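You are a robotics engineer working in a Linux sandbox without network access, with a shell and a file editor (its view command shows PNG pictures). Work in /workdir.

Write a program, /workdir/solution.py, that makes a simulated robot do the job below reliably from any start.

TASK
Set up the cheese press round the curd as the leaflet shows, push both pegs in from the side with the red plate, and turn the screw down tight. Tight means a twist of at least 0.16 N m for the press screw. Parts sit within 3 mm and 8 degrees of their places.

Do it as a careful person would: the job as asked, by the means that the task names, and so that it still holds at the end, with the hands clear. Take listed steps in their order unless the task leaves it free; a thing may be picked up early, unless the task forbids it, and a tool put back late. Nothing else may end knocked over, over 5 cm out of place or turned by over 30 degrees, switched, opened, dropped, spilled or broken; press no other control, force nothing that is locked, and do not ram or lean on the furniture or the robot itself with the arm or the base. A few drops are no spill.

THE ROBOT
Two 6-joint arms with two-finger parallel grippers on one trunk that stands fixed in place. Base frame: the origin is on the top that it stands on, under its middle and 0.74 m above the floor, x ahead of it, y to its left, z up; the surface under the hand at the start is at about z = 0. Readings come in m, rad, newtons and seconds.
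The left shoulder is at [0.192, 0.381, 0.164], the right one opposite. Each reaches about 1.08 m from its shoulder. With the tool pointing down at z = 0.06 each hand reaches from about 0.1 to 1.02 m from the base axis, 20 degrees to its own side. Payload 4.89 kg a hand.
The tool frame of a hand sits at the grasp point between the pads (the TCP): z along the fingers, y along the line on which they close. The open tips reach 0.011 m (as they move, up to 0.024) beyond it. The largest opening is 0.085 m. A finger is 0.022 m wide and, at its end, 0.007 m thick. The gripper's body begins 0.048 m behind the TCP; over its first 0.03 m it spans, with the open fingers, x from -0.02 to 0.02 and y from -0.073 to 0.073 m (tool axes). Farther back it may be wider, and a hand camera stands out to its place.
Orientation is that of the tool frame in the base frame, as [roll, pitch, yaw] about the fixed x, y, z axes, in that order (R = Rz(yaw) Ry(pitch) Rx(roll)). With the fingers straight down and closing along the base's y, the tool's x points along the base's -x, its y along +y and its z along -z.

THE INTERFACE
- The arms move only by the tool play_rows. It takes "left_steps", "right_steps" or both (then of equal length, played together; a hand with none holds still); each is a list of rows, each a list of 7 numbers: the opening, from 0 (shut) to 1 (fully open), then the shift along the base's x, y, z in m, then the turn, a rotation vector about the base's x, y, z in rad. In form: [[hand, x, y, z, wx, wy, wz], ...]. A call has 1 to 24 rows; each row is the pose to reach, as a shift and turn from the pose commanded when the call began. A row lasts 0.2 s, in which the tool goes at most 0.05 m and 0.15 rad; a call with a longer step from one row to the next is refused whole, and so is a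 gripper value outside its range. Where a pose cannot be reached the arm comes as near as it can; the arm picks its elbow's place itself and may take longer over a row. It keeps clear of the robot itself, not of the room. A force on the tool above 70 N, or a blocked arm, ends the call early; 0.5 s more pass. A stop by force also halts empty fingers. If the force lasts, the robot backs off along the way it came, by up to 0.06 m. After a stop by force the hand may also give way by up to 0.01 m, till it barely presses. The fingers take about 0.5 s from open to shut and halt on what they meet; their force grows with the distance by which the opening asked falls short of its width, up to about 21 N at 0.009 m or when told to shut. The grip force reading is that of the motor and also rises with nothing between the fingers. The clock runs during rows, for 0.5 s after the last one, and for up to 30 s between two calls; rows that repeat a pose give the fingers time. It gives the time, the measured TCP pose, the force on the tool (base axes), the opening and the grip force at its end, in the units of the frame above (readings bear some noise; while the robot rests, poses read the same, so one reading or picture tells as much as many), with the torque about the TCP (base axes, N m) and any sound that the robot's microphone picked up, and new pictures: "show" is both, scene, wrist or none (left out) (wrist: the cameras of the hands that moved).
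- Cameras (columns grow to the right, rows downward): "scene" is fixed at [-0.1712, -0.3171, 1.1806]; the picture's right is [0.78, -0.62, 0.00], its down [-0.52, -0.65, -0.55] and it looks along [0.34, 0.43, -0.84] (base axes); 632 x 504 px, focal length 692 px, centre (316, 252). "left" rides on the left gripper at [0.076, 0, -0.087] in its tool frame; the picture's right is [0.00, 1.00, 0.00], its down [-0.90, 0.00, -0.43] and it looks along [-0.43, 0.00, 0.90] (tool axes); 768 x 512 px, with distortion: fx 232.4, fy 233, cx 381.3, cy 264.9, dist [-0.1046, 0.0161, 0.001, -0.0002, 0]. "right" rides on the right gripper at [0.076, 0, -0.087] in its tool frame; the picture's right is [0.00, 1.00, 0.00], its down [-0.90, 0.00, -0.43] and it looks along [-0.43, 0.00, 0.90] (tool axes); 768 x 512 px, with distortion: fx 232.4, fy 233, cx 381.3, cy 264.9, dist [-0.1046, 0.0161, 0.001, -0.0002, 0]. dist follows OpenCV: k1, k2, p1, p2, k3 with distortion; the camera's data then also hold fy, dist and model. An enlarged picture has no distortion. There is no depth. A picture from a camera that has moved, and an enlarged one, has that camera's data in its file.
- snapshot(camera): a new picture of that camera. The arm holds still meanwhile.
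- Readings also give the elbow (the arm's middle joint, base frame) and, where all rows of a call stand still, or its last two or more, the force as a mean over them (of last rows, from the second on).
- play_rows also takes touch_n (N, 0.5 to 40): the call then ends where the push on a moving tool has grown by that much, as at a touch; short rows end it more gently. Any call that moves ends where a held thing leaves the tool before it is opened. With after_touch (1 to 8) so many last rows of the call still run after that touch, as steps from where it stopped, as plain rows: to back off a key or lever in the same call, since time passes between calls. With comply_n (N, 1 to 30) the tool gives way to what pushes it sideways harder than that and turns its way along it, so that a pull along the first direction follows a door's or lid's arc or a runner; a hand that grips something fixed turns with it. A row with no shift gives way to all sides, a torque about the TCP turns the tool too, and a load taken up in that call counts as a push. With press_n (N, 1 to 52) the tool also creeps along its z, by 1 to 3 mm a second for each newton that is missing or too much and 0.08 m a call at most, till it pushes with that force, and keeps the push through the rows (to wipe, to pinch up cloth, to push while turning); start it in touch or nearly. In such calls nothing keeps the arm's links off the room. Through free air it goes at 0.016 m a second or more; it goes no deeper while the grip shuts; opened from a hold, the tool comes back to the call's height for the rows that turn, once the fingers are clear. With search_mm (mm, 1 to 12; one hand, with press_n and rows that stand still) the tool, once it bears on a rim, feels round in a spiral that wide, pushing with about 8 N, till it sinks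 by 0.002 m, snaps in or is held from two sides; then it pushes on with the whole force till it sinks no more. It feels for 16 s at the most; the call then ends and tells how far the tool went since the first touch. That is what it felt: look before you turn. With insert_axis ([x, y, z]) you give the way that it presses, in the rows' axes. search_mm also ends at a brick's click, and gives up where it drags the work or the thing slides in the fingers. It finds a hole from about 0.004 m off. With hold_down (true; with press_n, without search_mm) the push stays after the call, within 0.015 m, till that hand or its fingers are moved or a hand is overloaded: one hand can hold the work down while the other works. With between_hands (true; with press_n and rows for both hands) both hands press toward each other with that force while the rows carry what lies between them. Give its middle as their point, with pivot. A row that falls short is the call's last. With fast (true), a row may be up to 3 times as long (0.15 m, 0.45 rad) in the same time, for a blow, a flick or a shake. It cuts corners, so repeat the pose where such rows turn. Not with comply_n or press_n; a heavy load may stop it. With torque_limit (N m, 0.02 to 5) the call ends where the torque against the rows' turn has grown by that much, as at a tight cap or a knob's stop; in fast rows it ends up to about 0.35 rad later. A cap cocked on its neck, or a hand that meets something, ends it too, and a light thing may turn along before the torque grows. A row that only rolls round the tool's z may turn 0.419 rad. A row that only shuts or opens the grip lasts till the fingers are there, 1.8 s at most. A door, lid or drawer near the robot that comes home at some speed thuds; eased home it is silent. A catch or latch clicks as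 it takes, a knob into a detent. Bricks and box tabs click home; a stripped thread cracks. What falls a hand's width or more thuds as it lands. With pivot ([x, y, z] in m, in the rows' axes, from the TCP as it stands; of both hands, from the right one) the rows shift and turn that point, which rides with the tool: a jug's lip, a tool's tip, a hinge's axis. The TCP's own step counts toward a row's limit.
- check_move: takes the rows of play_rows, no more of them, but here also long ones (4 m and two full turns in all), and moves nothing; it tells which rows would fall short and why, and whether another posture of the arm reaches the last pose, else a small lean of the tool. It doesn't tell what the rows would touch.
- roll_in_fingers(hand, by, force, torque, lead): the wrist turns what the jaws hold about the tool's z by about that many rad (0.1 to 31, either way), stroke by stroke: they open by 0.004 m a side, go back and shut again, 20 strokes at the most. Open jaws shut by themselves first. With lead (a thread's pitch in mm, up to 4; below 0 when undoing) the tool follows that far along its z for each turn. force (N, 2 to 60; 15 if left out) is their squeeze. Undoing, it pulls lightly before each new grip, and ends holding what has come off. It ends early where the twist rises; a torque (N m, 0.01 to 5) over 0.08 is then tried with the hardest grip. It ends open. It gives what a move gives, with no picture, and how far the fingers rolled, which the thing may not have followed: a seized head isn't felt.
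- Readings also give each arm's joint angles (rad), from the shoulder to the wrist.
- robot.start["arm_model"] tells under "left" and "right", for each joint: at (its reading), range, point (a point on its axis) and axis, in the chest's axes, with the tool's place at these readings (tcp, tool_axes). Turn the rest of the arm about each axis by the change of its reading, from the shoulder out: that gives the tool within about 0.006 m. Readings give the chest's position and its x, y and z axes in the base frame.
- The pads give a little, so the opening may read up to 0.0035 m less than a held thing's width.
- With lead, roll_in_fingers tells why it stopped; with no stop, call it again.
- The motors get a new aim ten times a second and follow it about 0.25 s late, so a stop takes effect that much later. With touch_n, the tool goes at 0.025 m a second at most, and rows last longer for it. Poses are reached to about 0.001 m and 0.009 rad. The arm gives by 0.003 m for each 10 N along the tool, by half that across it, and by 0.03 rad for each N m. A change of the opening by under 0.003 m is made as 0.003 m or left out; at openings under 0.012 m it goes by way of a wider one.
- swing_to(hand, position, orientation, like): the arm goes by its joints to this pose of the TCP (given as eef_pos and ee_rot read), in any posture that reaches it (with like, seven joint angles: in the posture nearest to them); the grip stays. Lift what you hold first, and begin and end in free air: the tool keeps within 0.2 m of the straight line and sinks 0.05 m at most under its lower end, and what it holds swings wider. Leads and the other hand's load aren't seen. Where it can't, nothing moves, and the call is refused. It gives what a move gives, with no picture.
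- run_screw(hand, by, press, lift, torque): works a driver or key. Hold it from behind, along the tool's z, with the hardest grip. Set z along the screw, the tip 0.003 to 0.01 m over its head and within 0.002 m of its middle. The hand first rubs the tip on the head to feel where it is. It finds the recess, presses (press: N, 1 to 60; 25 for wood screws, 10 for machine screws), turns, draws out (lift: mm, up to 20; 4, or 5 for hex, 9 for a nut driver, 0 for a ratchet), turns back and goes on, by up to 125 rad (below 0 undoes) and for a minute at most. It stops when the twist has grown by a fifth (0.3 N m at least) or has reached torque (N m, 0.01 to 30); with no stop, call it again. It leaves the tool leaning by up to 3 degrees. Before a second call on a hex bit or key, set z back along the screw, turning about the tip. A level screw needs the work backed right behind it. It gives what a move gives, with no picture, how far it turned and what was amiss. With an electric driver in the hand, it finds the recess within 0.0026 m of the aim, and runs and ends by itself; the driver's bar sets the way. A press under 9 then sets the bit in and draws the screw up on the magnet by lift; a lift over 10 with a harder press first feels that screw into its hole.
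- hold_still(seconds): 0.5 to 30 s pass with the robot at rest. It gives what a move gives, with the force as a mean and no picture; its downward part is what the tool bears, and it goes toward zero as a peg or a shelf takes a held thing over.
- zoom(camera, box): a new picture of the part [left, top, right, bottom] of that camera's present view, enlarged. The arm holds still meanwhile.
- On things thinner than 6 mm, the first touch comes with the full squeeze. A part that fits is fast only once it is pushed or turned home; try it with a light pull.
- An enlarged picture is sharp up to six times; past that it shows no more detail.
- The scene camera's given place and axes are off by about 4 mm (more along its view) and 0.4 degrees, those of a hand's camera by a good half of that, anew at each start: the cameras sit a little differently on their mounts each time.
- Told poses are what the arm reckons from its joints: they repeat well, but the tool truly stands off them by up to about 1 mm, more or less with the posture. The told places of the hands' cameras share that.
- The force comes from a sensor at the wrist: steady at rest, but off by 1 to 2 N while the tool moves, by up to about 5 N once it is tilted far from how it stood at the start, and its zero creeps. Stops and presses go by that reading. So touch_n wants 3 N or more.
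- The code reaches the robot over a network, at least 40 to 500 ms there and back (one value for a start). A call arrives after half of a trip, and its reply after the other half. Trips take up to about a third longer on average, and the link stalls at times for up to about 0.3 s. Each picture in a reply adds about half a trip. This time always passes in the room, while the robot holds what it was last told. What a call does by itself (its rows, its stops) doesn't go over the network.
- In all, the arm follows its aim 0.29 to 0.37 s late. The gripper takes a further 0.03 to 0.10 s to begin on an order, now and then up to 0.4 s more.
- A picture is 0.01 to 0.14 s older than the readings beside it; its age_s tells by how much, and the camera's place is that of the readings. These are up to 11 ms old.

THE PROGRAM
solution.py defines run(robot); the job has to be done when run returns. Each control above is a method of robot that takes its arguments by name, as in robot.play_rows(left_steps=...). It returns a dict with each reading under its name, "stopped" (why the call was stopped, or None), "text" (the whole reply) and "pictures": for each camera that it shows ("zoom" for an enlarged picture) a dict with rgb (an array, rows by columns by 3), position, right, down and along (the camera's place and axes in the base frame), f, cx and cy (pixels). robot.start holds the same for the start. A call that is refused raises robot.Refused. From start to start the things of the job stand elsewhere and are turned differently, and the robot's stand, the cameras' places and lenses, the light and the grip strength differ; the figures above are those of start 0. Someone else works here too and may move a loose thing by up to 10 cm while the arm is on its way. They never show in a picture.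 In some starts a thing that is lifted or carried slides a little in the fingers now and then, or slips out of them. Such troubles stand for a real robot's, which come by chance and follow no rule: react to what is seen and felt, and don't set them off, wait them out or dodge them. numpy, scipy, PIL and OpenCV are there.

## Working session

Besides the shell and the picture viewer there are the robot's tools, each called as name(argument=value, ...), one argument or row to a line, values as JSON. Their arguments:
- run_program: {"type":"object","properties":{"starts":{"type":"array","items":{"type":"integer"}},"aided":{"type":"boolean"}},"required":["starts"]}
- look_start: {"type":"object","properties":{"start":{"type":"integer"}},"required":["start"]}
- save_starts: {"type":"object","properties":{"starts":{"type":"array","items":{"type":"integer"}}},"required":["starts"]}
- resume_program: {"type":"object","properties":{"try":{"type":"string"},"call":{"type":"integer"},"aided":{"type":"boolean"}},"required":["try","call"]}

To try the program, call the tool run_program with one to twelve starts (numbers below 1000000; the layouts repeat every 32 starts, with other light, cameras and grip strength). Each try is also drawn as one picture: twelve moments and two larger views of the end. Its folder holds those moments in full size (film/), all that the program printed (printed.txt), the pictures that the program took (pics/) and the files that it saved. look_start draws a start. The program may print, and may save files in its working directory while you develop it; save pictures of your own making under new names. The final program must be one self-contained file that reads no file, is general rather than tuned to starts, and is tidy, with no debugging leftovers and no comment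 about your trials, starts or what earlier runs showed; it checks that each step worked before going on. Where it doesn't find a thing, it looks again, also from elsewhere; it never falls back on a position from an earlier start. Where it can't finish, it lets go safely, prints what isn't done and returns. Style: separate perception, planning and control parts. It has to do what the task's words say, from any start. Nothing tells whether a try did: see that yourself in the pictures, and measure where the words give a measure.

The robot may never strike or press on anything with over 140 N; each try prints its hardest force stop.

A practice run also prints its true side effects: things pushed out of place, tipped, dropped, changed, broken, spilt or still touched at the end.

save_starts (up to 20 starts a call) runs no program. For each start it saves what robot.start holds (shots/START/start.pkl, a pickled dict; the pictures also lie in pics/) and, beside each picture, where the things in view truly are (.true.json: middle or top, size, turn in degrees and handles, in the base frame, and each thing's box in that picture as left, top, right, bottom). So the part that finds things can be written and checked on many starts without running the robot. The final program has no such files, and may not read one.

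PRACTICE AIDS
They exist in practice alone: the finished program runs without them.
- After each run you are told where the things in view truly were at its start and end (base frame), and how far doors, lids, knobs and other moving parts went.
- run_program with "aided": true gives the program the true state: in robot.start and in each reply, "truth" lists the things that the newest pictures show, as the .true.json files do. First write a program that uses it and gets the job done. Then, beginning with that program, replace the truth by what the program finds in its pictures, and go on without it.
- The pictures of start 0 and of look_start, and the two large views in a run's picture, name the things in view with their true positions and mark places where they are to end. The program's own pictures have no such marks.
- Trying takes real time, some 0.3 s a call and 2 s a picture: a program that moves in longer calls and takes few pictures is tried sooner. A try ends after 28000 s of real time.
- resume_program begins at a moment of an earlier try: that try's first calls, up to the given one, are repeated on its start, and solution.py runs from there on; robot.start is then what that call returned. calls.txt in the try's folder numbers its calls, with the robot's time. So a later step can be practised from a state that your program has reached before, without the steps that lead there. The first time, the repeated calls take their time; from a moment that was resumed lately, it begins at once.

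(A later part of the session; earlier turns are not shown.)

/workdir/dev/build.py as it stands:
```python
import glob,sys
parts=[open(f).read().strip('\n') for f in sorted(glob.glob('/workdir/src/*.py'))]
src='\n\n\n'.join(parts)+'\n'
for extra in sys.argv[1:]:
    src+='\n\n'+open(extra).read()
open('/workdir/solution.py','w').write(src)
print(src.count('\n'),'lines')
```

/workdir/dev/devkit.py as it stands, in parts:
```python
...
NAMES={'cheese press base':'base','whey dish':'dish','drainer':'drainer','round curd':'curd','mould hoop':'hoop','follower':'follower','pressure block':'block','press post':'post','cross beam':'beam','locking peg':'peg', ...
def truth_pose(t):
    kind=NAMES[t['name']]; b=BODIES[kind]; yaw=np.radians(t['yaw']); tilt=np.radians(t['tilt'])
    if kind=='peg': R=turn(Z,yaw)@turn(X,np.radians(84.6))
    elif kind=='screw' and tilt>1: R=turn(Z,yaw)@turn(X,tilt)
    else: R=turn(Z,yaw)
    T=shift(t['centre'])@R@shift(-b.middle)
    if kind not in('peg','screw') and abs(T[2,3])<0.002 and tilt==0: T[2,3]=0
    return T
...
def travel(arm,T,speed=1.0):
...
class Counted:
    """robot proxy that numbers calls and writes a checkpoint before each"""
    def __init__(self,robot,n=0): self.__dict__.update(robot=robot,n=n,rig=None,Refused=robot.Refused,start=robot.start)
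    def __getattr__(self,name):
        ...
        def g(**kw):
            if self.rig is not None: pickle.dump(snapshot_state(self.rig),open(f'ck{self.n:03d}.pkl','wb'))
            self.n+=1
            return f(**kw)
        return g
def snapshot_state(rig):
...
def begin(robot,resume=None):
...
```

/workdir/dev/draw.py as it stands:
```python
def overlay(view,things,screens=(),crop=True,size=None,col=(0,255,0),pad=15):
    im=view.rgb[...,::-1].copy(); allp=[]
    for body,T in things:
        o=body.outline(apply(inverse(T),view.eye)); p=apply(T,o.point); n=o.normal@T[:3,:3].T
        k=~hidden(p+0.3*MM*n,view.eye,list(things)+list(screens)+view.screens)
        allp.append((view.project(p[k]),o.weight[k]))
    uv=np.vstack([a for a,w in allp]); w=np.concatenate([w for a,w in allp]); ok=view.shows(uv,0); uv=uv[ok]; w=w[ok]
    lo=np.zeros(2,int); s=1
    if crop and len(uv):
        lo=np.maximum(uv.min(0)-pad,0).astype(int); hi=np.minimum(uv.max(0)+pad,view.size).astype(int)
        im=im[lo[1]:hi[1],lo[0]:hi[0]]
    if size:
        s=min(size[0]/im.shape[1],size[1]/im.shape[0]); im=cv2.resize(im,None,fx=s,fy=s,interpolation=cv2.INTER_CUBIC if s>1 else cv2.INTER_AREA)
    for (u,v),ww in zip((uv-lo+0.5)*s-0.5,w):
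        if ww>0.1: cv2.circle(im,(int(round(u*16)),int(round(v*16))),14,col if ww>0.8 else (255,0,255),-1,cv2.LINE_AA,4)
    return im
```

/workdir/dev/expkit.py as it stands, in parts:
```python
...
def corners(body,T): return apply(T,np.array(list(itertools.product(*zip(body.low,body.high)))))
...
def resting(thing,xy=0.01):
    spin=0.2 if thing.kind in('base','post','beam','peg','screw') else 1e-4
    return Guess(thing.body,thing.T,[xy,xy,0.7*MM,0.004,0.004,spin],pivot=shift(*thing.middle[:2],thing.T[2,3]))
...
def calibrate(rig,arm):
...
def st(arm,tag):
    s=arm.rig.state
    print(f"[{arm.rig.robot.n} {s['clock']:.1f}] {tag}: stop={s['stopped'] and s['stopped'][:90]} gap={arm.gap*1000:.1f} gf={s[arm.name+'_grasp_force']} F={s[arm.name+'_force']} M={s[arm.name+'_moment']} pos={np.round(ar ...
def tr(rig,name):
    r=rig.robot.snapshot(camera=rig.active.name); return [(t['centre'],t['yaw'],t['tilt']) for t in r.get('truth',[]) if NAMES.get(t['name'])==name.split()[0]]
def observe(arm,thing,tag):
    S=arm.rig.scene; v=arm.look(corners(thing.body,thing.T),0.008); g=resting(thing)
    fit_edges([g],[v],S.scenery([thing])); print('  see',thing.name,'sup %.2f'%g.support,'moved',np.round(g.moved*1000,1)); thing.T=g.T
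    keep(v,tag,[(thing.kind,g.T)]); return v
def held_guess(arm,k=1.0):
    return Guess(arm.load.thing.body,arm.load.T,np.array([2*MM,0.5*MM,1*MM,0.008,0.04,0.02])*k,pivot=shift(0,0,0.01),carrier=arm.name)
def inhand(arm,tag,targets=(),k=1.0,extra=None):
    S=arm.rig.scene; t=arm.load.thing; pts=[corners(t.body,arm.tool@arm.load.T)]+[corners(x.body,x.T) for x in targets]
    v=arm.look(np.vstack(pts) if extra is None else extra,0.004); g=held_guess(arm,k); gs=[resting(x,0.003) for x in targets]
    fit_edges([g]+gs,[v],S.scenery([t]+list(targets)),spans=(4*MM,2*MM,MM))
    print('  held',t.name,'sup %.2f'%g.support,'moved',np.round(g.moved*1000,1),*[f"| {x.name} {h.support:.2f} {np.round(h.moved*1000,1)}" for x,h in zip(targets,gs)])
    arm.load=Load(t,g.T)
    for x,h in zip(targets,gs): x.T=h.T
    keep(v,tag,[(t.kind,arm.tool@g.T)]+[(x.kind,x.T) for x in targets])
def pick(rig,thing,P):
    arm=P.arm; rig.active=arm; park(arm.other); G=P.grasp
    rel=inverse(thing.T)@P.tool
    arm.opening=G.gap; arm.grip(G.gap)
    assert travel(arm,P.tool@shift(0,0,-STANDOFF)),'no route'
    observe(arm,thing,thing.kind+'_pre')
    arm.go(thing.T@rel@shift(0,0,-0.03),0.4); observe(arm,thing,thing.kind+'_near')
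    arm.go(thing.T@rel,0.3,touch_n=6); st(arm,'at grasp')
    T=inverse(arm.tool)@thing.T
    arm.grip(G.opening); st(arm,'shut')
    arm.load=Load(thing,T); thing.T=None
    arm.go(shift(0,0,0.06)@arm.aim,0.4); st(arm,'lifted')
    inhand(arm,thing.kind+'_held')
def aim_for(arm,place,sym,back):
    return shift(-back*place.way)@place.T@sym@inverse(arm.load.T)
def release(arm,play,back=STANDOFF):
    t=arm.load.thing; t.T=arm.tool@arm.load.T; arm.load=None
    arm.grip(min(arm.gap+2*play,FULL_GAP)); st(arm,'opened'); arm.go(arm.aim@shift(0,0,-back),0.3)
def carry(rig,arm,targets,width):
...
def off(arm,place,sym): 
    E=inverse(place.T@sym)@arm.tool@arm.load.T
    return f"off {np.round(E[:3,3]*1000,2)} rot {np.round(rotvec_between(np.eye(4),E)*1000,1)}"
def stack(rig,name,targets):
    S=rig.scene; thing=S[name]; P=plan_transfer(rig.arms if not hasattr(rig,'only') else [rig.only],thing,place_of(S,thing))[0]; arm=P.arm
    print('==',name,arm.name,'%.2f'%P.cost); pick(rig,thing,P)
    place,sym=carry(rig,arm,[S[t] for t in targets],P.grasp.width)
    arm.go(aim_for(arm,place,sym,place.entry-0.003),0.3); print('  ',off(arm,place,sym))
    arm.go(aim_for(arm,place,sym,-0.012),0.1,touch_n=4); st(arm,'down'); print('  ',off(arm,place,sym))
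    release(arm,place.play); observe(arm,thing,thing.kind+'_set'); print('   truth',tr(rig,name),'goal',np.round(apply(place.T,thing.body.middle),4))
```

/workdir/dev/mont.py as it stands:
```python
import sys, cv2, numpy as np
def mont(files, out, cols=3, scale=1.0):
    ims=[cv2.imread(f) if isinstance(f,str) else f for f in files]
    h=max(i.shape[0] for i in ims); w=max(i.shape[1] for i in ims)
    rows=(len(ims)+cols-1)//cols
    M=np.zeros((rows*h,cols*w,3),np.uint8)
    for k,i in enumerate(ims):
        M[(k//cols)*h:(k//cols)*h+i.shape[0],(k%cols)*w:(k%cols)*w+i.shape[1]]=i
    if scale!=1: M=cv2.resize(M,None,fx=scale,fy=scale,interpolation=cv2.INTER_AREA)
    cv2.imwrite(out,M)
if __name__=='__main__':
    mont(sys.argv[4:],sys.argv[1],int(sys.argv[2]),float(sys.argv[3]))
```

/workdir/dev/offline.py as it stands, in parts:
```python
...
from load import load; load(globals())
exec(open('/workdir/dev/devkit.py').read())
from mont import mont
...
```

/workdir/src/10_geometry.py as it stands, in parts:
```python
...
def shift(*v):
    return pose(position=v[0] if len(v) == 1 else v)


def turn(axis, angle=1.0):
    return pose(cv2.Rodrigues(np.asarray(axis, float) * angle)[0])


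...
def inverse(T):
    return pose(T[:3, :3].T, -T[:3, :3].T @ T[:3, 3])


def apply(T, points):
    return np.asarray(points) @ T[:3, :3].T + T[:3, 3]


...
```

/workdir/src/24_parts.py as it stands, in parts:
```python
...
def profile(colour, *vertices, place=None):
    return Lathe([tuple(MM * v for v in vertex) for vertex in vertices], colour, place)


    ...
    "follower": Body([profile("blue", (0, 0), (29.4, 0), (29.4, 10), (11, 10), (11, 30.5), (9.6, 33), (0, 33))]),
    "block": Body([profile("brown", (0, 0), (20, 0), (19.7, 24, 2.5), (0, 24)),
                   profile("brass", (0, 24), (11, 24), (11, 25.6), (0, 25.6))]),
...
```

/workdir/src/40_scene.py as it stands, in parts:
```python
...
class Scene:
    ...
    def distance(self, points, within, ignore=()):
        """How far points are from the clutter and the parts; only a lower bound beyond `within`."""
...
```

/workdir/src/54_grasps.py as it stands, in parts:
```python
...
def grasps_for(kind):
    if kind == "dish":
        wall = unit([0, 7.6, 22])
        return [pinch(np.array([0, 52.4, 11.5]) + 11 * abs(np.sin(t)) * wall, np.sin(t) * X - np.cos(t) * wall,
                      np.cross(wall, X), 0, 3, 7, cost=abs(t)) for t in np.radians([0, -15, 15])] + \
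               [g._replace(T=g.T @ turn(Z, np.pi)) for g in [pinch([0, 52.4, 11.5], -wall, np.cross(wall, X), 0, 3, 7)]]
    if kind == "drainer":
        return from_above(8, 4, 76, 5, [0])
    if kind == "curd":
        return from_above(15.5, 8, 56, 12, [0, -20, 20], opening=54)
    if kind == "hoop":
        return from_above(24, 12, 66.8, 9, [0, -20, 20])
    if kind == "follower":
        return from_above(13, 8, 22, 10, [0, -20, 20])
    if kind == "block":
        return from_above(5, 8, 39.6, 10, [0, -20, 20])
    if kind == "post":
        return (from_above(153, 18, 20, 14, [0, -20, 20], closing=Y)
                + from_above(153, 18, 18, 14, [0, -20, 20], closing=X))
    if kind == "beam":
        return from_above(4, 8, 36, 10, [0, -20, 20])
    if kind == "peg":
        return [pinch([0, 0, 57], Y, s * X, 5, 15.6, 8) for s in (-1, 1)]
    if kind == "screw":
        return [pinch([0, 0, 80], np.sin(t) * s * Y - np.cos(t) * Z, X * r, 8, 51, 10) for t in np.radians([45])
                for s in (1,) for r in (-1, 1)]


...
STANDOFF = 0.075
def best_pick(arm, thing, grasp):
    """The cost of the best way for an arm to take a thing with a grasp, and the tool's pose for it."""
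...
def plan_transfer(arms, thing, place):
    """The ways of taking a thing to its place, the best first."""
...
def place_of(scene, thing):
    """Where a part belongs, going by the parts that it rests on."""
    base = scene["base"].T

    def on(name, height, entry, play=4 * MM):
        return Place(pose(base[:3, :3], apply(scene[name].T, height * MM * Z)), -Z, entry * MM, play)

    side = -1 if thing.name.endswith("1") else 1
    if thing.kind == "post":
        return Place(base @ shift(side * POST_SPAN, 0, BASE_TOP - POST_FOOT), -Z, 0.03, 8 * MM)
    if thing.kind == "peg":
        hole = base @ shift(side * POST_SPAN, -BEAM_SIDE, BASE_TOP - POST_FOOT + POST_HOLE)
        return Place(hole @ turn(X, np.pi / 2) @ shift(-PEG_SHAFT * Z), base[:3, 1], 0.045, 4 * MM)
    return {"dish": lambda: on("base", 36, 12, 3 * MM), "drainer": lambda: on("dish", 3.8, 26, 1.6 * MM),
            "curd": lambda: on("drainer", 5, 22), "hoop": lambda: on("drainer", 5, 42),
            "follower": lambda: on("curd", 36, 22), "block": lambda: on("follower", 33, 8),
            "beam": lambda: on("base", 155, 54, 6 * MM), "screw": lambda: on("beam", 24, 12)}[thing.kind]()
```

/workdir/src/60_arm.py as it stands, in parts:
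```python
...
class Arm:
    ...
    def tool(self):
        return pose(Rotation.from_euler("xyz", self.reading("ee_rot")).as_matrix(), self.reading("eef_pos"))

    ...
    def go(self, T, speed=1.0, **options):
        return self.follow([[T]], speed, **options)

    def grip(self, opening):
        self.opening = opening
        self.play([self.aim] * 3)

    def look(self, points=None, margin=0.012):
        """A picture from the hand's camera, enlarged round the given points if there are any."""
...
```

View /workdir/viz/a.png

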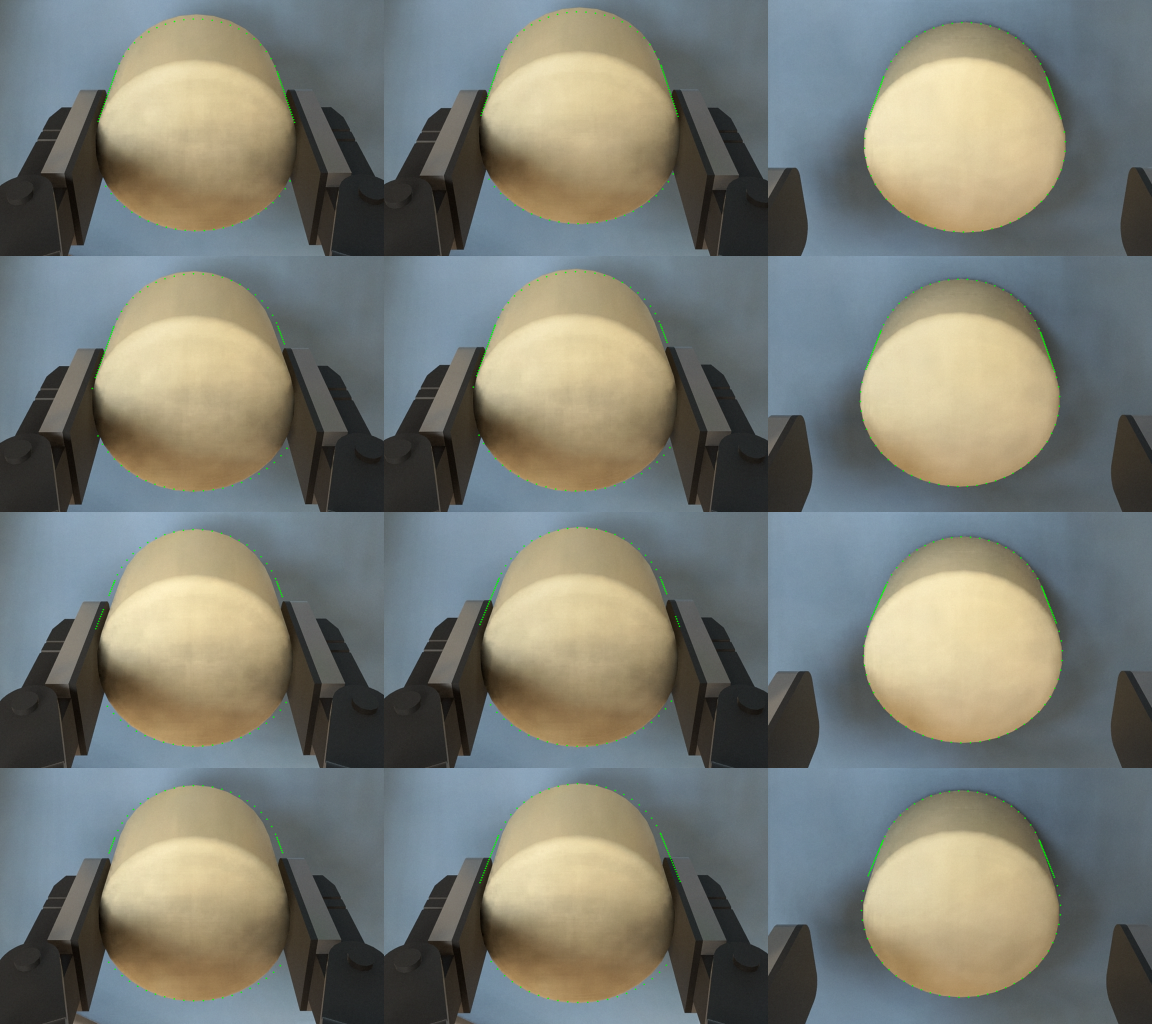

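```bash
cd /workdir
python - <<'EOF'
p='/workdir/dev/devkit.py'; s=open(p).read()
s=s.replace("            return f(**kw)\n","            r=f(**kw)\n            if r.get('truth'): self.truth=r['truth']\n            return r\n").replace("n=n,rig=None,","n=n,rig=None,truth=[],")
open(p,'w').write(s)
p='/workdir/dev/expkit.py'; s=open(p).read()
s=s.replace("def observe(arm,thing,tag):\n    S=arm.rig.scene; v=arm.look(corners(thing.body,thing.T),0.008); g=resting(thing)","""def reseed(rig,things):
    for th in things:
        c=[t for t in rig.robot.truth if NAMES.get(t['name'])==th.kind]
        if not c or th.T is None: continue
        t=min(c,key=lambda t:np.linalg.norm(t['centre']-th.middle)); d=t['centre']-th.middle
        if 0.005<np.linalg.norm(d[:2])<0.12 and abs(d[2])<0.01:
            print('  RESEED',th.name,np.round(d,3)); th.T=truth_pose(t)
def observe(arm,thing,tag):
    S=arm.rig.scene; v=arm.look(corners(thing.body,thing.T),0.008); reseed(arm.rig,[thing]); g=resting(thing)""")
s=s.replace("0.004); g=held_guess(arm,k);","0.004); reseed(arm.rig,targets); g=held_guess(arm,k);")
s=s.replace("    arm.grip(G.opening); st(arm,'shut')\n","    arm.grip(G.opening); st(arm,'shut')\n    if thing.kind=='curd': arm.grip(G.opening); arm.grip(G.opening); st(arm,'shut')\n")
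s=s.replace("    observe(arm,thing,thing.kind+'_pre')\n","    observe(arm,thing,thing.kind+'_pre')\n    if distance(thing.T@rel,P.tool)>0.005:\n        P=P._replace(tool=best_pick(arm,thing,G)[1]); rel=inverse(thing.T)@P.tool; travel(arm,P.tool@shift(0,0,-STANDOFF)); observe(arm,thing,thing.kind+'_pre')\n")
open(p,'w').write(s)
p='/workdir/src/54_grasps.py'; s=open(p).read()
s=s.replace("opening=54","opening=51.5")
open(p,'w').write(s)
EOF
cat > dev/exp4.py <<'EOF'
def under(rig,name):
    S=rig.scene; thing=S[name]; L,R=rig.arms
def run(robot):
    rig=begin(robot); S=rig.scene; L,R=rig.arms; rig.only=L
    calibrate(rig,L)
    stack(rig,'dish',['base']); stack(rig,'drainer',['dish'])
    stack(rig,'curd',['drainer']); stack(rig,'hoop',['curd','drainer']); stack(rig,'follower',['hoop']); stack(rig,'block',['follower'])
    stack(rig,'post 1',['base']); stack(rig,'post 2',['base'])
EOF
python dev/build.py dev/devkit.py dev/expkit.py dev/exp4.py
```

```text
1426 lines
```

run_program(
  starts=[14],
  aided=true,
)

```text
start 14: the program ran to its end; ended at 252 s after 166 calls; force stops 0; side effects: none; picture: runs/012_start14/film.png
truly, at the start (base frame, m): cheese press base middle [0.337, 0.225, 0.021], turned -87.0 degrees; press post middle [0.466, 0.157, 0.096], turned 36.0 degrees; locking peg middle [0.34, -0.135, 0.006], turned 83.0 degrees; press post middle [0.365, 0.045, 0.096], turned -63.0 degrees; locking peg middle [0.553, -0.17, 0.006], turned -63.0 degrees; whey dish middle [0.248, 0.421, 0.012], turned -89.0 degrees; drainer middle [0.276, 0.573, 0.009], turned 68.0 degrees; round curd middle [0.55, 0.586, 0.018], turned -52.0 degrees; mould hoop middle [0.448, 0.413, 0.026], turned 99.0 degrees; follower middle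 [0.268, 0.041, 0.017], turned 97.0 degrees; pressure block middle [0.126, 0.028, 0.013], turned 142.0 degrees; cross beam middle [0.123, 0.174, 0.015], turned 44.0 degrees; press screw middle [0.293, -0.038, 0.016], turned -82.0 degrees; post holder middle [0.445, -0.04, 0.017], turned -90.0 degrees; leaflet middle [0.615, 0.283, 0.133], turned -89.0 degrees; curd saucer middle [0.41, 0.535, 0.004], turned -90.0 degrees
truly, at the end (base frame, m): cheese press base middle [0.337, 0.225, 0.021], turned -87.0 degrees; press post middle [0.469, 0.159, 0.096], turned 36.0 degrees; locking peg middle [0.34, -0.135, 0.006], turned 83.0 degrees; press post middle [0.341, 0.137, 0.107], turned -87.0 degrees; locking peg middle [0.553, -0.17, 0.006], turned -63.0 degrees; whey dish middle [0.337, 0.226, 0.048], turned 167.0 degrees; drainer middle [0.337, 0.226, 0.049], turned 1.0 degrees; mould hoop middle [0.336, 0.226, 0.071], turned 152.0 degrees; follower middle [0.336, 0.226, 0.097], turned 17.0 degrees; pressure block middle [0.336, 0.225, 0.115], turned 167.0 degrees; cross beam middle [0.123, 0.174, 0.015], turned 44.0 degrees; press screw middle [0.293, -0.038, 0.016], turned -82.0 degrees; post holder middle [0.445, -0.04, 0.017], turned -90.0 degrees; garden board middle [0.38, -0.615, 0.011], turned -90.0 degrees; leaflet middle [0.618, -0.615, 0.133], turned -90.0 degrees; leaflet middle [0.615, 0.283, 0.133], turned -89.0 degrees
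9.6] at grasp: stop=None gap=47.2 gf=0.0 F=[0.1, 0.1, 0.0] M=[-0.03, 0.01, 0.0] pos=[465.5 156.8 177.7]
[135 211.1] shut: stop=None gap=18.0 gf=34.6 F=[-0.1, 0.0, 1.2] M=[0.01, 0.03, 0.01] pos=[465.4 156.8 178. ]
[136 212.5] lifted: stop=stopped in row 5 (left hand): the held thing left the tool; the commanded pose is now the  gap=0.0 gf=27.8 F=[-0.6, 0.1, -0.8] M=[-0.02, -0.08, -0.01] pos=[465.6 156.8 237.3]
  held post 1 sup 0.29 moved [-0.5  0.6 -0.2 -4.2  8.9  5.9]
  held post 1 sup 0.31 moved [  1.    0.4   0.1  -1.3 -30.7   7.1] | base 0.86 [-1.4  0.2  0.9  2.   2.3 -0.6]
  held post 1 sup 0.36 moved [-0.5 -0.  -0.2  1.1 21.1 -0.3] | base 0.85 [-0.2  0.6 -0.2  3.5 -0.1  1.9]
   off [ 1.05  0.63 27.22] rot [ 3.3 -3.4  1.9]
[143 222.9] down: stop=None gap=0.0 gf=28.0 F=[-0.6, -0.2, 0.2] M=[0.01, -0.09, 0.01] pos=[332.1 312.1 178.7]
   off [  0.72   0.69 -11.68] rot [ 3.3 -3.4  1.9]
[144 224.5] opened: stop=None gap=15.8 gf=0.0 F=[-0.4, -0.1, 0.4] M=[0.0, -0.06, 0.01] pos=[332.1 312.1 178.6]
  see post 1 sup 0.23 moved [  2.6   5.   -0.1   0.5  -0.2 -90.6]
   truth [([0.469, 0.159, 0.096], 36.0, 0), ([0.365, 0.045, 0.096], -63.0, 0)] goal [0.3328 0.3134 0.1082]
== post 2 left 0.22
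  see post 2 sup 0.90 moved [ 0.8 -0.9 -0.1 -1.7 -1.3 -4.9]
  see post 2 sup 0.93 moved [-0.1  0.  -0.1 -1.1  0.4  0.4]
[153 235.8] at grasp: stop=None gap=46.1 gf=0.0 F=[-0.1, -0.2, 0.1] M=[0.02, -0.02, 0.0] pos=[365.1  44.3 177.6]
[154 237.6] shut: stop=None gap=18.0 gf=35.0 F=[-1.0, 0.1, 1.1] M=[0.03, -0.14, 0.01] pos=[365.   44.3 177.9]
[155 239.4] lifted: stop=None gap=18.0 gf=35.2 F=[-0.6, -0.1, -1.9] M=[0.01, -0.09, 0.0] pos=[365.   44.2 237.3]
  held post 2 sup 0.86 moved [-0.2 -0.1  0.6 -6.6 -1.6  0.6]
  held post 2 sup 0.87 moved [-0.3  0.   0.5 -0.8  5.9  0.4] | base 0.91 [ 1.3 -1.3 -0.7 -4.   0.6 -1. ]
  held post 2 sup 0.86 moved [-0.1 -0.   0.2 -0.7  6.6 -0.7] | base 0.90 [-0.2  0.1  0.3 -1.9  0.9 -0.2]
   off [ 0.31  0.09 27.1 ] rot [ 1.6  0.6 -0.1]
[162 247.4] down: stop=stopped in row 9 (left hand): the force on the tool changed by as much as was asked; the c gap=18.0 gf=34.5 F=[-0.5, 0.6, 0.9] M=[-0.07, -0.08, 0.0] pos=[339.3 136.9 188.9]
   off [ 0.12 -0.16 -2.4 ] rot [ 1.6  0.6 -0.1]
[163 248.9] opened: stop=None gap=34.6 gf=0.1 F=[-0.2, 0.5, 0.5] M=[-0.09, -0.03, 0.0] pos=[339.2 136.9 188.8]
  see post 2 sup 0.90 moved [ 0.4 -0.1  0.4 -0.   2.9 -1.1]
   truth [([0.469, 0.159, 0.096], 36.0, 0), ([0.341, 0.137, 0.107], -87.0, 0)] goal [0.3412 0.137  0.1078]
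```

```bash
cd /workdir && grep -n "" runs/012_start14/printed.txt | sed -n '28,92p' | cut -c1-220; python dev/mont.py viz/a.png 4 0.5 runs/012_start14/ov0{24,26,28,29,32,34,35,44,45,46,47}*.png
```

```text
28:   off [ 0.56  1.14 -0.35] rot [ 1.5 -3.5 -2.5]
29:[46 85.0] opened: stop=None gap=77.8 gf=0.1 F=[-0.3, 0.1, 0.2] M=[-0.01, -0.06, 0.0] pos=[338.5 226.3  62.3]
30:  see drainer sup 0.97 moved [-1.1 -0.  -0.   0.2  0.8  0. ]
31:   truth [([0.337, 0.226, 0.049], 1.0, 0)] goal [0.3377 0.2252 0.0486]
32:== curd left 1.40
33:  see curd sup 0.93 moved [ 0.7  0.1 -0.4  0.2 -0.2 -0. ]
34:  see curd sup 0.93 moved [-0.  -0.2 -0.1  0.1 -0.1 -0. ]
35:[55 98.2] at grasp: stop=None gap=80.6 gf=0.0 F=[-0.6, 0.6, -0.4] M=[-0.08, -0.09, 0.0] pos=[550.3 585.4  34.9]
36:[56 99.8] shut: stop=stopped in row 3 (left hand): the held thing left the tool; the commanded pose is now the  gap=52.6 gf=1.6 F=[-0.6, 0.5, -0.7] M=[-0.08, -0.08, 0.0] pos=[550.4 585.4  34.6]
37:[58 102.5] shut: stop=None gap=51.8 gf=1.6 F=[-0.7, 0.6, -1.2] M=[-0.09, -0.09, 0.0] pos=[550.5 585.4  34.6]
38:[59 104.3] lifted: stop=None gap=51.8 gf=1.3 F=[-0.3, -0.1, -1.8] M=[0.0, -0.04, 0.0] pos=[550.3 585.3  94.4]
39:  held curd sup 0.66 moved [-0.6  0.9  0.7 -1.3  4.2 -1.3]
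40:  held curd sup 0.74 moved [ 0.1  0.1 -0.2  2.2  1.7 -0.2] | drainer 0.92 [-0.2 -0.3 -0.1 -0.1  0.5 -0. ]
41:  held curd sup 0.73 moved [ 0.2  0.1 -0.2  0.1  2.1 -0.2] | drainer 0.92 [0.2 0.1 0.1 0.1 0.4 0. ]
42:   off [-0.09 -0.06 18.88] rot [ 0.2 -0.   2.1]
43:[67 116.7] down: stop=stopped in row 7 (left hand): the force on the tool changed by as much as was asked; the c gap=50.0 gf=5.3 F=[-0.7, 0.4, -0.1] M=[-0.06, -0.09, -0.01] pos=[336.2 225.1  78.9]
44:   off [ 0.02  0.51 -1.02] rot [ 2.2 -2.   2.1]
45:[68 118.0] opened: stop=None gap=58.3 gf=0.1 F=[-0.8, 0.0, -0.3] M=[0.0, -0.11, 0.0] pos=[336.1 225.1  79.4]
46:  see curd sup 0.92 moved [-0.6 -1.3  1.1  0.4  0.3  0. ]
47:   truth [([0.337, 0.225, 0.063], -103.0, 0)] goal [0.3371 0.2262 0.0622]
48:== hoop left 0.85
49:  see hoop sup 0.96 moved [ 0.4 -0.2  0.3 -1.5  0.   0. ]
50:  see hoop sup 0.94 moved [-0.1  0.1 -0.2 -0.4 -0.2  0. ]
51:[77 129.5] at grasp: stop=None gap=84.2 gf=0.1 F=[0.4, 0.2, -0.3] M=[-0.03, 0.04, 0.02] pos=[447.9 413.   42. ]
52:[78 131.1] shut: stop=None gap=67.0 gf=35.0 F=[0.3, 0.0, 0.3] M=[-0.05, 0.08, 0.0] pos=[447.9 413.   42.3]
53:[79 132.9] lifted: stop=None gap=67.0 gf=34.7 F=[-0.4, 0.3, -1.7] M=[-0.04, -0.06, -0.01] pos=[447.7 412.8 102. ]
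54:  held hoop sup 0.91 moved [ 0.2  0.2  0.4  0.8 -0.3 -0.1]
55:  held hoop sup 0.89 moved [ 0.1  0.  -0.1  0.9  0.3 -0. ] | curd 0.88 [ 0.1  0.   0.3 -0.   0.2 -0. ] | drainer 0.81 [-0.1 -0.  -0.2  0.4  0.2  0. ]
56:  held hoop sup 0.89 moved [-0.   0.   0.   0.1  1.9  0. ] | curd 0.89 [ 0.  -0.  -0.1  0.   0.1 -0. ] | drainer 0.83 [ 0.   0.1 -0.2  0.2  0.1  0. ]
57:   off [ 0.46  1.01 39.46] rot [ 4.7 -3.6 -1.3]
58:[86 142.7] down: stop=stopped in row 11 (left hand): the force on the tool changed by as much as was asked; the  gap=67.0 gf=34.7 F=[-0.2, 0.7, 1.4] M=[-0.11, -0.1, 0.0] pos=[336.9 226.4  87.2]
59:   off [0.23 0.02 1.26] rot [ 4.2 -1.6 -1.3]
60:[87 144.2] opened: stop=None gap=74.9 gf=0.0 F=[-0.3, 0.9, 0.3] M=[-0.12, -0.05, 0.01] pos=[336.9 226.4  87.2]
61:  see hoop sup 0.94 moved [ 0.  -0.7  0.4 -3.6  1.1 -0. ]
62:   truth [([0.337, 0.227, 0.071], 152.0, 0)] goal [0.337  0.2263 0.0697]
63:== follower left 1.04
64:  see follower sup 0.93 moved [-0.4 -0.2 -1.  -0.4 -0.1 -0. ]
65:  see follower sup 0.92 moved [ 0.3  0.1 -0.2 -0.6 -0.2  0. ]
66:[96 157.7] at grasp: stop=None gap=42.1 gf=0.1 F=[0.0, 0.4, 0.2] M=[-0.06, -0.01, 0.01] pos=[267.2  40.8  36.1]
67:[97 159.3] shut: stop=None gap=22.0 gf=34.4 F=[0.1, -0.5, 0.1] M=[0.07, 0.01, 0.01] pos=[267.2  40.8  36.2]
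68:[98 161.1] lifted: stop=None gap=22.0 gf=34.5 F=[-0.2, 0.2, -1.1] M=[-0.02, -0.02, -0.01] pos=[267.4  40.7  95.9]
69:  held follower sup 0.90 moved [-0.1 -0.4 -0.1  4.5 -4.5  0.4]
70:  held follower sup 0.90 moved [-0.1  0.   0.3  1.   4.5 -0. ] | hoop 0.79 [ 0.4  1.1  0.5  0.8 -2.6  0. ]
71:  held follower sup 0.92 moved [ 0.   0.  -0.  -0.3  1.6 -0. ] | hoop 0.81 [ 0.2 -0.1  0.1  0.6 -2.1  0. ]
72:   off [-0.23  0.06 19.12] rot [-0.8 -0.7  0.5]
73:[105 171.2] down: stop=stopped in row 7 (left hand): the force on the tool changed by as much as was asked; the c gap=22.0 gf=34.7 F=[-0.7, 0.2, -1.3] M=[-0.04, -0.1, 0.0] pos=[336.5 225.5 116.7]
74:   off [-0.3  -0.14 -1.38] rot [-2.2 -0.7 -1.5]
75:[106 172.8] opened: stop=None gap=30.2 gf=0.1 F=[-0.5, 0.3, -1.0] M=[-0.05, -0.07, 0.0] pos=[336.5 225.6 116.8]
76:  see follower sup 0.86 moved [-0.1  0.3  0.3  0.7  0.9  0. ]
77:   truth [([0.336, 0.226, 0.097], 17.0, 0)] goal [0.3368 0.2249 0.0971]
78:== block left 0.90
79:  see block sup 0.93 moved [ 0.3 -0.5  0.  -0.1 -0.   0. ]
80:  see block sup 0.94 moved [-0.1  0.  -0.  -0.4 -0.6  0. ]
81:[115 185.2] at grasp: stop=None gap=59.8 gf=0.0 F=[-0.2, -0.2, 0.3] M=[0.02, -0.02, 0.0] pos=[126.1  27.6  28. ]
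82:[116 186.8] shut: stop=None gap=39.6 gf=34.4 F=[-0.6, -0.4, 0.7] M=[0.04, -0.09, 0.01] pos=[126.1  27.6  28.1]
83:[117 188.6] lifted: stop=None gap=39.6 gf=34.4 F=[-0.7, 1.0, -1.6] M=[-0.16, -0.09, 0.0] pos=[126.3  27.9  87.9]
84:  held block sup 0.94 moved [ 0.1 -0.   0.4  0.6 -3.2  0. ]
85:  held block sup 0.94 moved [-0.1  0.   0.   0.6  3.7 -0. ] | follower 0.73 [0.5 0.2 0.2 0.4 0.4 0. ]
86:  held block sup 0.93 moved [ 0.1 -0.  -0.1 -0.1  2.5 -0. ] | follower 0.72 [-0.1  0.3  0.1  0.1  0.   0. ]
87:   off [0.38 0.28 5.18] rot [ 6.2 -1.6  0.2]
88:[124 197.2] down: stop=None gap=39.6 gf=34.7 F=[-0.3, -0.2, 0.9] M=[0.03, -0.03, 0.01] pos=[336.4 225.6 129.8]
89:   off [  0.27   0.32 -11.42] rot [ 6.2 -1.6  0.2]
90:[125 198.7] opened: stop=None gap=47.2 gf=0.1 F=[-0.2, -0.1, 0.3] M=[0.01, -0.04, 0.01] pos=[336.4 225.6 129.9]
91:  see block sup 0.93 moved [ 0.1 -0.2  0.5  1.2  0.7 -0. ]
92:   truth [([0.336, 0.225, 0.115], 167.0, 0)] goal [0.3367 0.2256 0.1257]
```

View /workdir/viz/a.png

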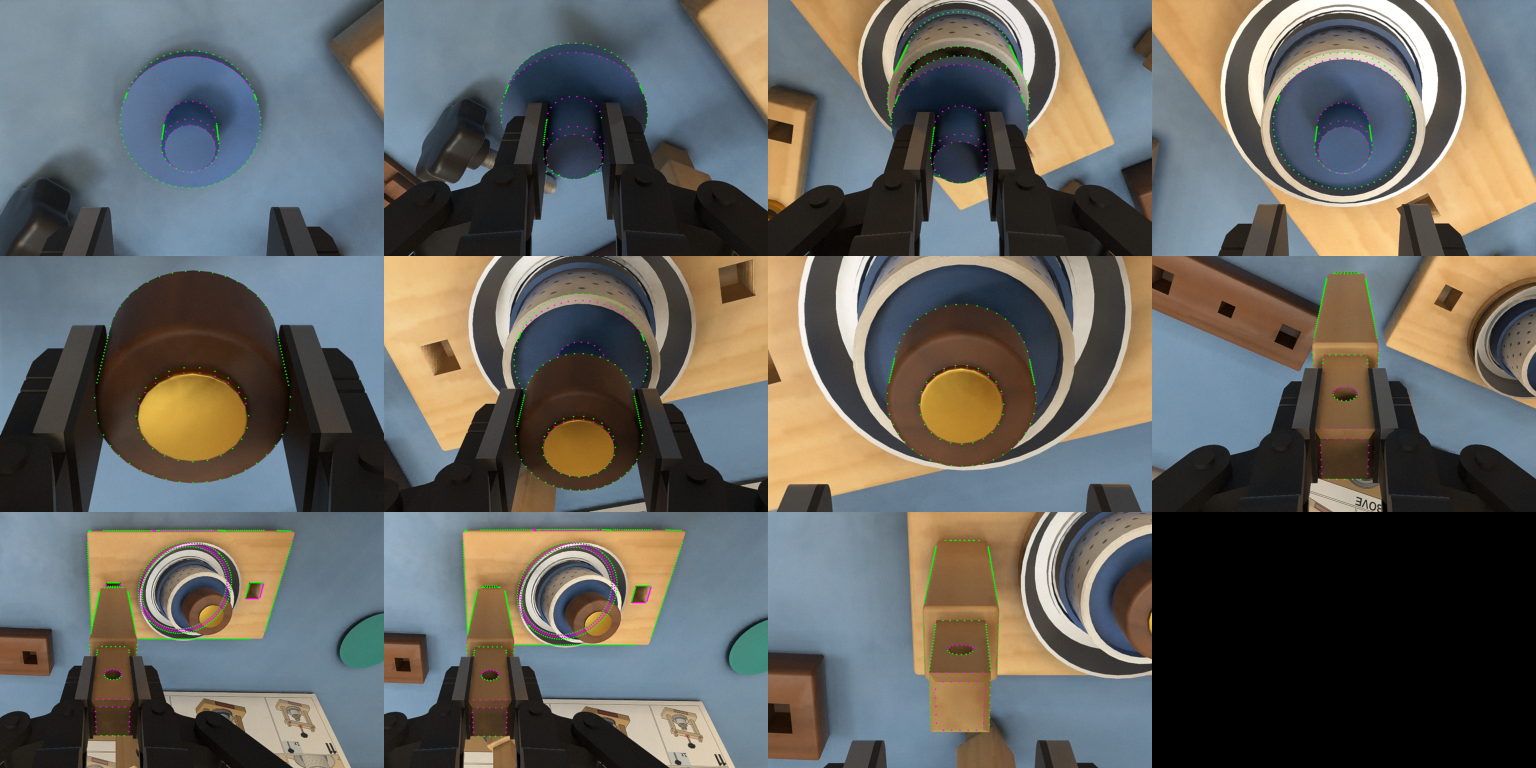

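```bash
cd /workdir
python - <<'EOF'
p='/workdir/src/54_grasps.py'; s=open(p).read()
s=s.replace('on("follower", 33, 8)','on("follower", 21.3, 18)')
open(p,'w').write(s)
p='/workdir/src/24_parts.py'; s=open(p).read()
s=s.replace('profile("brown", (0, 0), (20, 0), (19.7, 24, 2.5), (0, 24))','profile("brown", (0, 11.7), (11.5, 11.7), (12, 0), (20, 0), (19.7, 24, 2.5), (0, 24))')
open(p,'w').write(s)
EOF
cat > dev/exp4.py <<'EOF'
def peg(rig,name):
    S=rig.scene; thing=S[name]; P=plan_transfer([rig.only],thing,place_of(S,thing))[0]; arm=P.arm
    print('==',name,arm.name,'%.2f'%P.cost); pick(rig,thing,P)
    post=S['post '+name[-1]]
    place,sym=carry(rig,arm,[S['beam'],post],P.grasp.width)
    arm.go(aim_for(arm,place,sym,0.041),0.3); print('  ',off(arm,place,sym)); inhand(arm,'peg_at',[S['beam'],post],0.5)
    for d in (0.03,0.02,0.01,0.003,-0.004):
        arm.go(aim_for(arm,place,sym,d),0.1,touch_n=5); st(arm,'in'); print('  ',off(arm,place,sym))
        if rig.state['stopped']: break
    inhand(arm,'peg_in',[S['beam'],post],0.5)
    release(arm,place.play); observe(arm,thing,thing.kind+'_set'); print('   truth',tr(rig,name),'goal',np.round(apply(place.T,thing.body.middle),4))
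def run(robot):
    rig=begin(robot,('012_start14',165)); S=rig.scene; L,R=rig.arms; rig.only=L
    S['post 1'].T=shift(0.469,0.159,0)@turn(Z,np.radians(36))
    stack(rig,'post 1',['base']); stack(rig,'beam',['post 1','post 2'])
    peg(rig,'peg 1'); peg(rig,'peg 2')
EOF
python dev/build.py dev/devkit.py dev/expkit.py dev/exp4.py
```

```text
1434 lines
```

resume_program(
  try="012_start14",
  call=165,
  aided=true,
)

```text
start 14: the program crashed; ended at 278 s after 19 calls; force stops 0; side effects: none; picture: runs/013_start14/film.png
truly, at the start (base frame, m): cheese press base middle [0.337, 0.225, 0.021], turned -87.0 degrees; press post middle [0.466, 0.157, 0.096], turned 36.0 degrees; locking peg middle [0.34, -0.135, 0.006], turned 83.0 degrees; press post middle [0.365, 0.045, 0.096], turned -63.0 degrees; locking peg middle [0.553, -0.17, 0.006], turned -63.0 degrees; whey dish middle [0.248, 0.421, 0.012], turned -89.0 degrees; drainer middle [0.276, 0.573, 0.009], turned 68.0 degrees; round curd middle [0.55, 0.586, 0.018], turned -52.0 degrees; mould hoop middle [0.448, 0.413, 0.026], turned 99.0 degrees; follower middle [0.268, 0.041, 0.017], turned 97.0 degrees; pressure block middle [0.126, 0.028, 0.013], turned 142.0 degrees; cross beam middle [0.123, 0.174, 0.015], turned 44.0 degrees; press screw middle [0.293, -0.038, 0.016], turned -82.0 degrees; post holder middle [0.445, -0.04, 0.017], turned -90.0 degrees; leaflet middle [0.615, 0.283, 0.133], turned -89.0 degrees; curd saucer middle [0.41, 0.535, 0.004], turned -90.0 degrees
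truly, at the end (base frame, m): cheese press base middle [0.337, 0.225, 0.021], turned -87.0 degrees; press post middle [0.333, 0.313, 0.107], turned 93.0 degrees; locking peg middle [0.34, -0.135, 0.006], turned 83.0 degrees; press post middle [0.341, 0.137, 0.107], turned -87.0 degrees; locking peg middle [0.553, -0.17, 0.006], turned -63.0 degrees; whey dish middle [0.337, 0.226, 0.048], turned 167.0 degrees; drainer middle [0.337, 0.226, 0.049], turned 1.0 degrees; mould hoop middle [0.336, 0.226, 0.071], turned 152.0 degrees; follower middle [0.336, 0.226, 0.097], turned 17.0 degrees; pressure block middle [0.336, 0.225, 0.115], turned 167.0 degrees; cross beam middle [0.123, 0.174, 0.015], turned 44.0 degrees; press screw middle [0.293, -0.038, 0.016], turned -82.0 degrees; garden board middle [0.38, -0.615, 0.011], turned -90.0 degrees; leaflet middle [0.618, -0.615, 0.133], turned -90.0 degrees; leaflet middle [0.615, 0.283, 0.133], turned -89.0 degrees; curd saucer middle [0.41, 0.535, 0.004], turned -90.0 degrees
== post 1 left 0.19
  see post 1 sup 0.94 moved [-0.5 -0.7 -0.1 -0.3  2.  -0.8]
  see post 1 sup 0.95 moved [ 0.2  0.3 -0.3  0.7 -0.6  1.3]
[171 261.0] at grasp: stop=None gap=46.4 gf=0.0 F=[0.1, 0.4, 0.0] M=[-0.08, 0.01, 0.01] pos=[469.1 158.9 177.1]
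[172 263.0] shut: stop=None gap=18.0 gf=34.9 F=[-0.5, 0.3, 0.5] M=[-0.04, -0.02, 0.01] pos=[469.1 158.9 177.3]
[173 264.8] lifted: stop=None gap=18.0 gf=34.7 F=[-0.8, 0.5, -1.6] M=[-0.08, -0.12, 0.0] pos=[468.7 159.  236.9]
  held post 1 sup 0.84 moved [-0.6  0.2  0.8  2.4  0.4  2. ]
  held post 1 sup 0.82 moved [ 1.2  0.   2.2  1.8  0.9 -3.8] | base 0.86 [-1.7  0.7  0.5  4.   2.1  0.6]
  held post 1 sup 0.86 moved [-0.4 -0.   0.4 -0.5  5.1 -0.2] | base 0.81 [ 0.1  0.1  0.4  2.6 -0.7 -0.7]
   off [ 0.39 -0.75 26.75] rot [-1.6  2.3  4.8]
[180 273.7] down: stop=stopped in row 4 (left hand): the force on the tool changed by as much as was asked; the c gap=18.0 gf=35.3 F=[-0.8, 1.1, -1.0] M=[-0.18, -0.12, -0.01] pos=[333.2 313.1 216.2]
   off [ 0.17 -0.74 22.05] rot [-1.6  2.3  4.8]
[181 275.4] opened: stop=None gap=34.6 gf=0.1 F=[-1.2, 1.1, 0.2] M=[-0.16, -0.16, -0.01] pos=[332.9 313.1 215.9]
  see post 1 sup 0.40 moved [ -3.6   2.3  -0.    0.9  -1.2 173.1]
   truth [([0.333, 0.313, 0.107], 93.0, 0), ([0.341, 0.137, 0.107], -87.0, 0)] goal [0.3328 0.313  0.1088]
Traceback (most recent call last):
  File "solution.py", line 1433, in run
    stack(rig,'post 1',['base']); stack(rig,'beam',['post 1','post 2'])
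                                  ~~~~~^^^^^^^^^^^^^^^^^^^^^^^^^^^^^^^^
  File "solution.py", line 1411, in stack
    S=rig.scene; thing=S[name]; P=plan_transfer(rig.arms if not hasattr(rig,'only') else [rig.only],thing,place_of(S,thing))[0]; arm=P.arm
                                  ~~~~~~~~~~~~~~~~~~~~~~~~~~~~~~~~~~~~~~~~~~~~~~~~~~~~~~~~~~~~~~~~~~~~~~~~~~~~~~~~~~~~~~~~~~^^^
IndexError: list index out of range
```

```bash
cd /workdir && python - <<'EOF'
p='/workdir/dev/exp4.py'; s=open(p).read()
s=s[:s.index('def run')]+'''def run(robot):
    rig=begin(robot,('013_start14',183)); S=rig.scene; L,R=rig.arms; rig.only=L
    S['post 1'].T=place_of(S,S['post 1']).T
    stack(rig,'beam',['post 1','post 2'])
    peg(rig,'peg 1'); peg(rig,'peg 2')
'''
open(p,'w').write(s)
EOF
python dev/build.py dev/devkit.py dev/expkit.py dev/exp4.py; tail -3 runs/013_start14/calls.txt; ls runs/013_start14/ck* | tail -2
```

```text
1434 lines
182 277.5 s play_rows
183 277.6 s zoom
184 277.9 s snapshot
runs/013_start14/ck182.pkl
runs/013_start14/ck183.pkl
```

resume_program(
  try="013_start14",
  call=183,
  aided=true,
)

```text
start 14: the program ran to its end; ended at 386 s after 71 calls; force stops 0; side effects: none; picture: runs/014_start14/film.png
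truly, at the start (base frame, m): cheese press base middle [0.337, 0.225, 0.021], turned -87.0 degrees; press post middle [0.466, 0.157, 0.096], turned 36.0 degrees; locking peg middle [0.34, -0.135, 0.006], turned 83.0 degrees; press post middle [0.365, 0.045, 0.096], turned -63.0 degrees; locking peg middle [0.553, -0.17, 0.006], turned -63.0 degrees; whey dish middle [0.248, 0.421, 0.012], turned -89.0 degrees; drainer middle [0.276, 0.573, 0.009], turned 68.0 degrees; round curd middle [0.55, 0.586, 0.018], turned -52.0 degrees; mould hoop middle [0.448, 0.413, 0.026], turned 99.0 degrees; follower middle [0.268, 0.041, 0.017], turned 97.0 degrees; pressure block middle [0.126, 0.028, 0.013], turned 142.0 degrees; cross beam middle [0.123, 0.174, 0.015], turned 44.0 degrees; press screw middle [0.293, -0.038, 0.016], turned -82.0 degrees; post holder middle [0.445, -0.04, 0.017], turned -90.0 degrees; leaflet middle [0.615, 0.283, 0.133], turned -89.0 degrees; curd saucer middle [0.41, 0.535, 0.004], turned -90.0 degrees
truly, at the end (base frame, m): cheese press base middle [0.337, 0.225, 0.021], turned -87.0 degrees; press post middle [0.333, 0.313, 0.107], turned 93.0 degrees; locking peg middle [0.329, 0.313, 0.182], turned -88.0 degrees; press post middle [0.341, 0.137, 0.107], turned -88.0 degrees; locking peg middle [0.516, -0.096, 0.007], turned 153.0 degrees; whey dish middle [0.337, 0.226, 0.048], turned 167.0 degrees; drainer middle [0.337, 0.226, 0.049], turned 1.0 degrees; mould hoop middle [0.336, 0.226, 0.071], turned 152.0 degrees; follower middle [0.336, 0.226, 0.097], turned 17.0 degrees; pressure block middle [0.336, 0.225, 0.115], turned 167.0 degrees; cross beam middle [0.337, 0.225, 0.169], turned -88.0 degrees; press screw middle [0.293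, -0.038, 0.016], turned -82.0 degrees; garden board middle [0.38, -0.615, 0.011], turned -90.0 degrees; leaflet middle [0.618, -0.615, 0.133], turned -90.0 degrees; post holder middle [0.445, -0.04, 0.017], turned -90.0 degrees; leaflet middle [0.615, 0.283, 0.133], turned -89.0 degrees
9, 0.313, 0.182], -88.0, 11), ([0.553, -0.17, 0.006], -63.0, 13)] goal [0.3294 0.3125 0.1843]
== peg 2 left 2.87
  see peg 2 sup 0.95 moved [ 0.5 -0.6  0.4 -0.2  0.3 18.2]
  see peg 2 sup 0.95 moved [-0.4  0.   0.  -0.5  0.9 -1.2]
[235 360.5] at grasp: stop=None gap=31.7 gf=0.1 F=[-0.4, 1.1, 0.4] M=[-0.17, -0.06, 0.02] pos=[ 530.9 -182.3   28.3]
[236 362.3] shut: stop=None gap=15.5 gf=34.9 F=[-0.6, 0.8, 0.8] M=[-0.13, -0.07, 0.02] pos=[ 530.9 -182.3   28.4]
[237 364.1] lifted: stop=None gap=15.5 gf=34.8 F=[-0.3, 0.2, -0.3] M=[-0.05, -0.01, 0.0] pos=[ 530.8 -182.    88.2]
  held peg 2 sup 0.90 moved [ 0.1  0.   0.4 -0.1 -7.3  3.4]
travel stopped stopped in row 10 (left hand): the held thing left the tool; the commanded pose is now the measured one
  held peg 2 sup 0.40 moved [ -1.3   0.1  -0.4  -0.1 -45.2  -4.9] | beam 0.83 [ 1.1 -3.8 -0.4  1.4  0.2 27.6] | post 2 0.93 [  1.2   0.4   0.    0.4  -0.8 -27. ]
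  held peg 2 sup 0.43 moved [-0.1  0.  -0.  -0.  -2.2 -0.3] | beam 0.83 [-2.4  1.3 -0.2 -0.2  0.4  2.5] | post 2 0.78 [-0.1 -0.3 -0.   0.3 -0.3  2.6]
   off [ 0.23  0.16 41.09] rot [ 0.1 -0.7  0.1]
  held peg 2 sup 0.26 moved [ -0.4  -0.   -0.1  -0.  -11.    0. ] | beam 0.84 [ 0.1  0.2 -0.3 -1.   0.3 -4.7] | post 2 0.80 [-0.1  0.1 -0.   0.2 -0.1  3.2]
[245 376.0] in: stop=None gap=0.0 gf=28.1 F=[-1.6, 0.9, 0.4] M=[-0.12, -0.21, 0.07] pos=[277.9 138.8 202.2]
   off [3.90e-01 1.00e-02 3.01e+01] rot [2.4 1.8 4. ]
[246 377.6] in: stop=None gap=0.0 gf=28.4 F=[-1.3, 1.3, 0.5] M=[-0.16, -0.15, 0.06] pos=[287.3 139.7 202.1]
   off [-0.15  0.04 20.68] rot [2.4 1.8 4. ]
[247 379.2] in: stop=None gap=0.0 gf=28.1 F=[-0.9, 0.6, 0.4] M=[-0.07, -0.11, 0.03] pos=[298.3 140.  202.2]
   off [-0.    0.09  9.67] rot [2.4 1.8 4. ]
[248 380.6] in: stop=None gap=0.0 gf=28.6 F=[-0.6, 0.7, 1.0] M=[-0.05, -0.07, 0.04] pos=[304.7 140.5 202.4]
   off [-0.19  0.34  3.26] rot [2.4 1.8 4. ]
[249 381.9] in: stop=None gap=0.0 gf=28.4 F=[-1.6, 0.4, 0.2] M=[-0.05, -0.2, 0.07] pos=[311.9 140.8 202. ]
   off [-0.31 -0.05 -3.95] rot [2.4 1.8 4. ]
  held peg 2 sup 0.00 moved [0. 0. 0. 0. 0. 0.] | beam 0.91 [ 0.2  1.1 -0.6 -1.9  2.4 -3.9] | post 2 0.83 [-0.7  0.1 -0.  -0.3 -0.1 -4.7]
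[251 383.9] opened: stop=None gap=7.9 gf=0.0 F=[-1.5, 0.7, 0.2] M=[-0.09, -0.2, 0.06] pos=[311.9 140.7 202. ]
  see peg 2 sup 0.25 moved [ 3.500e+00  2.500e+00 -0.000e+00  0.000e+00 -1.000e-01  1.195e+02]
   truth [([0.329, 0.313, 0.182], -88.0, 11), ([0.516, -0.096, 0.007], 153.0, 17)] goal [0.3363 0.1367 0.1836]
```

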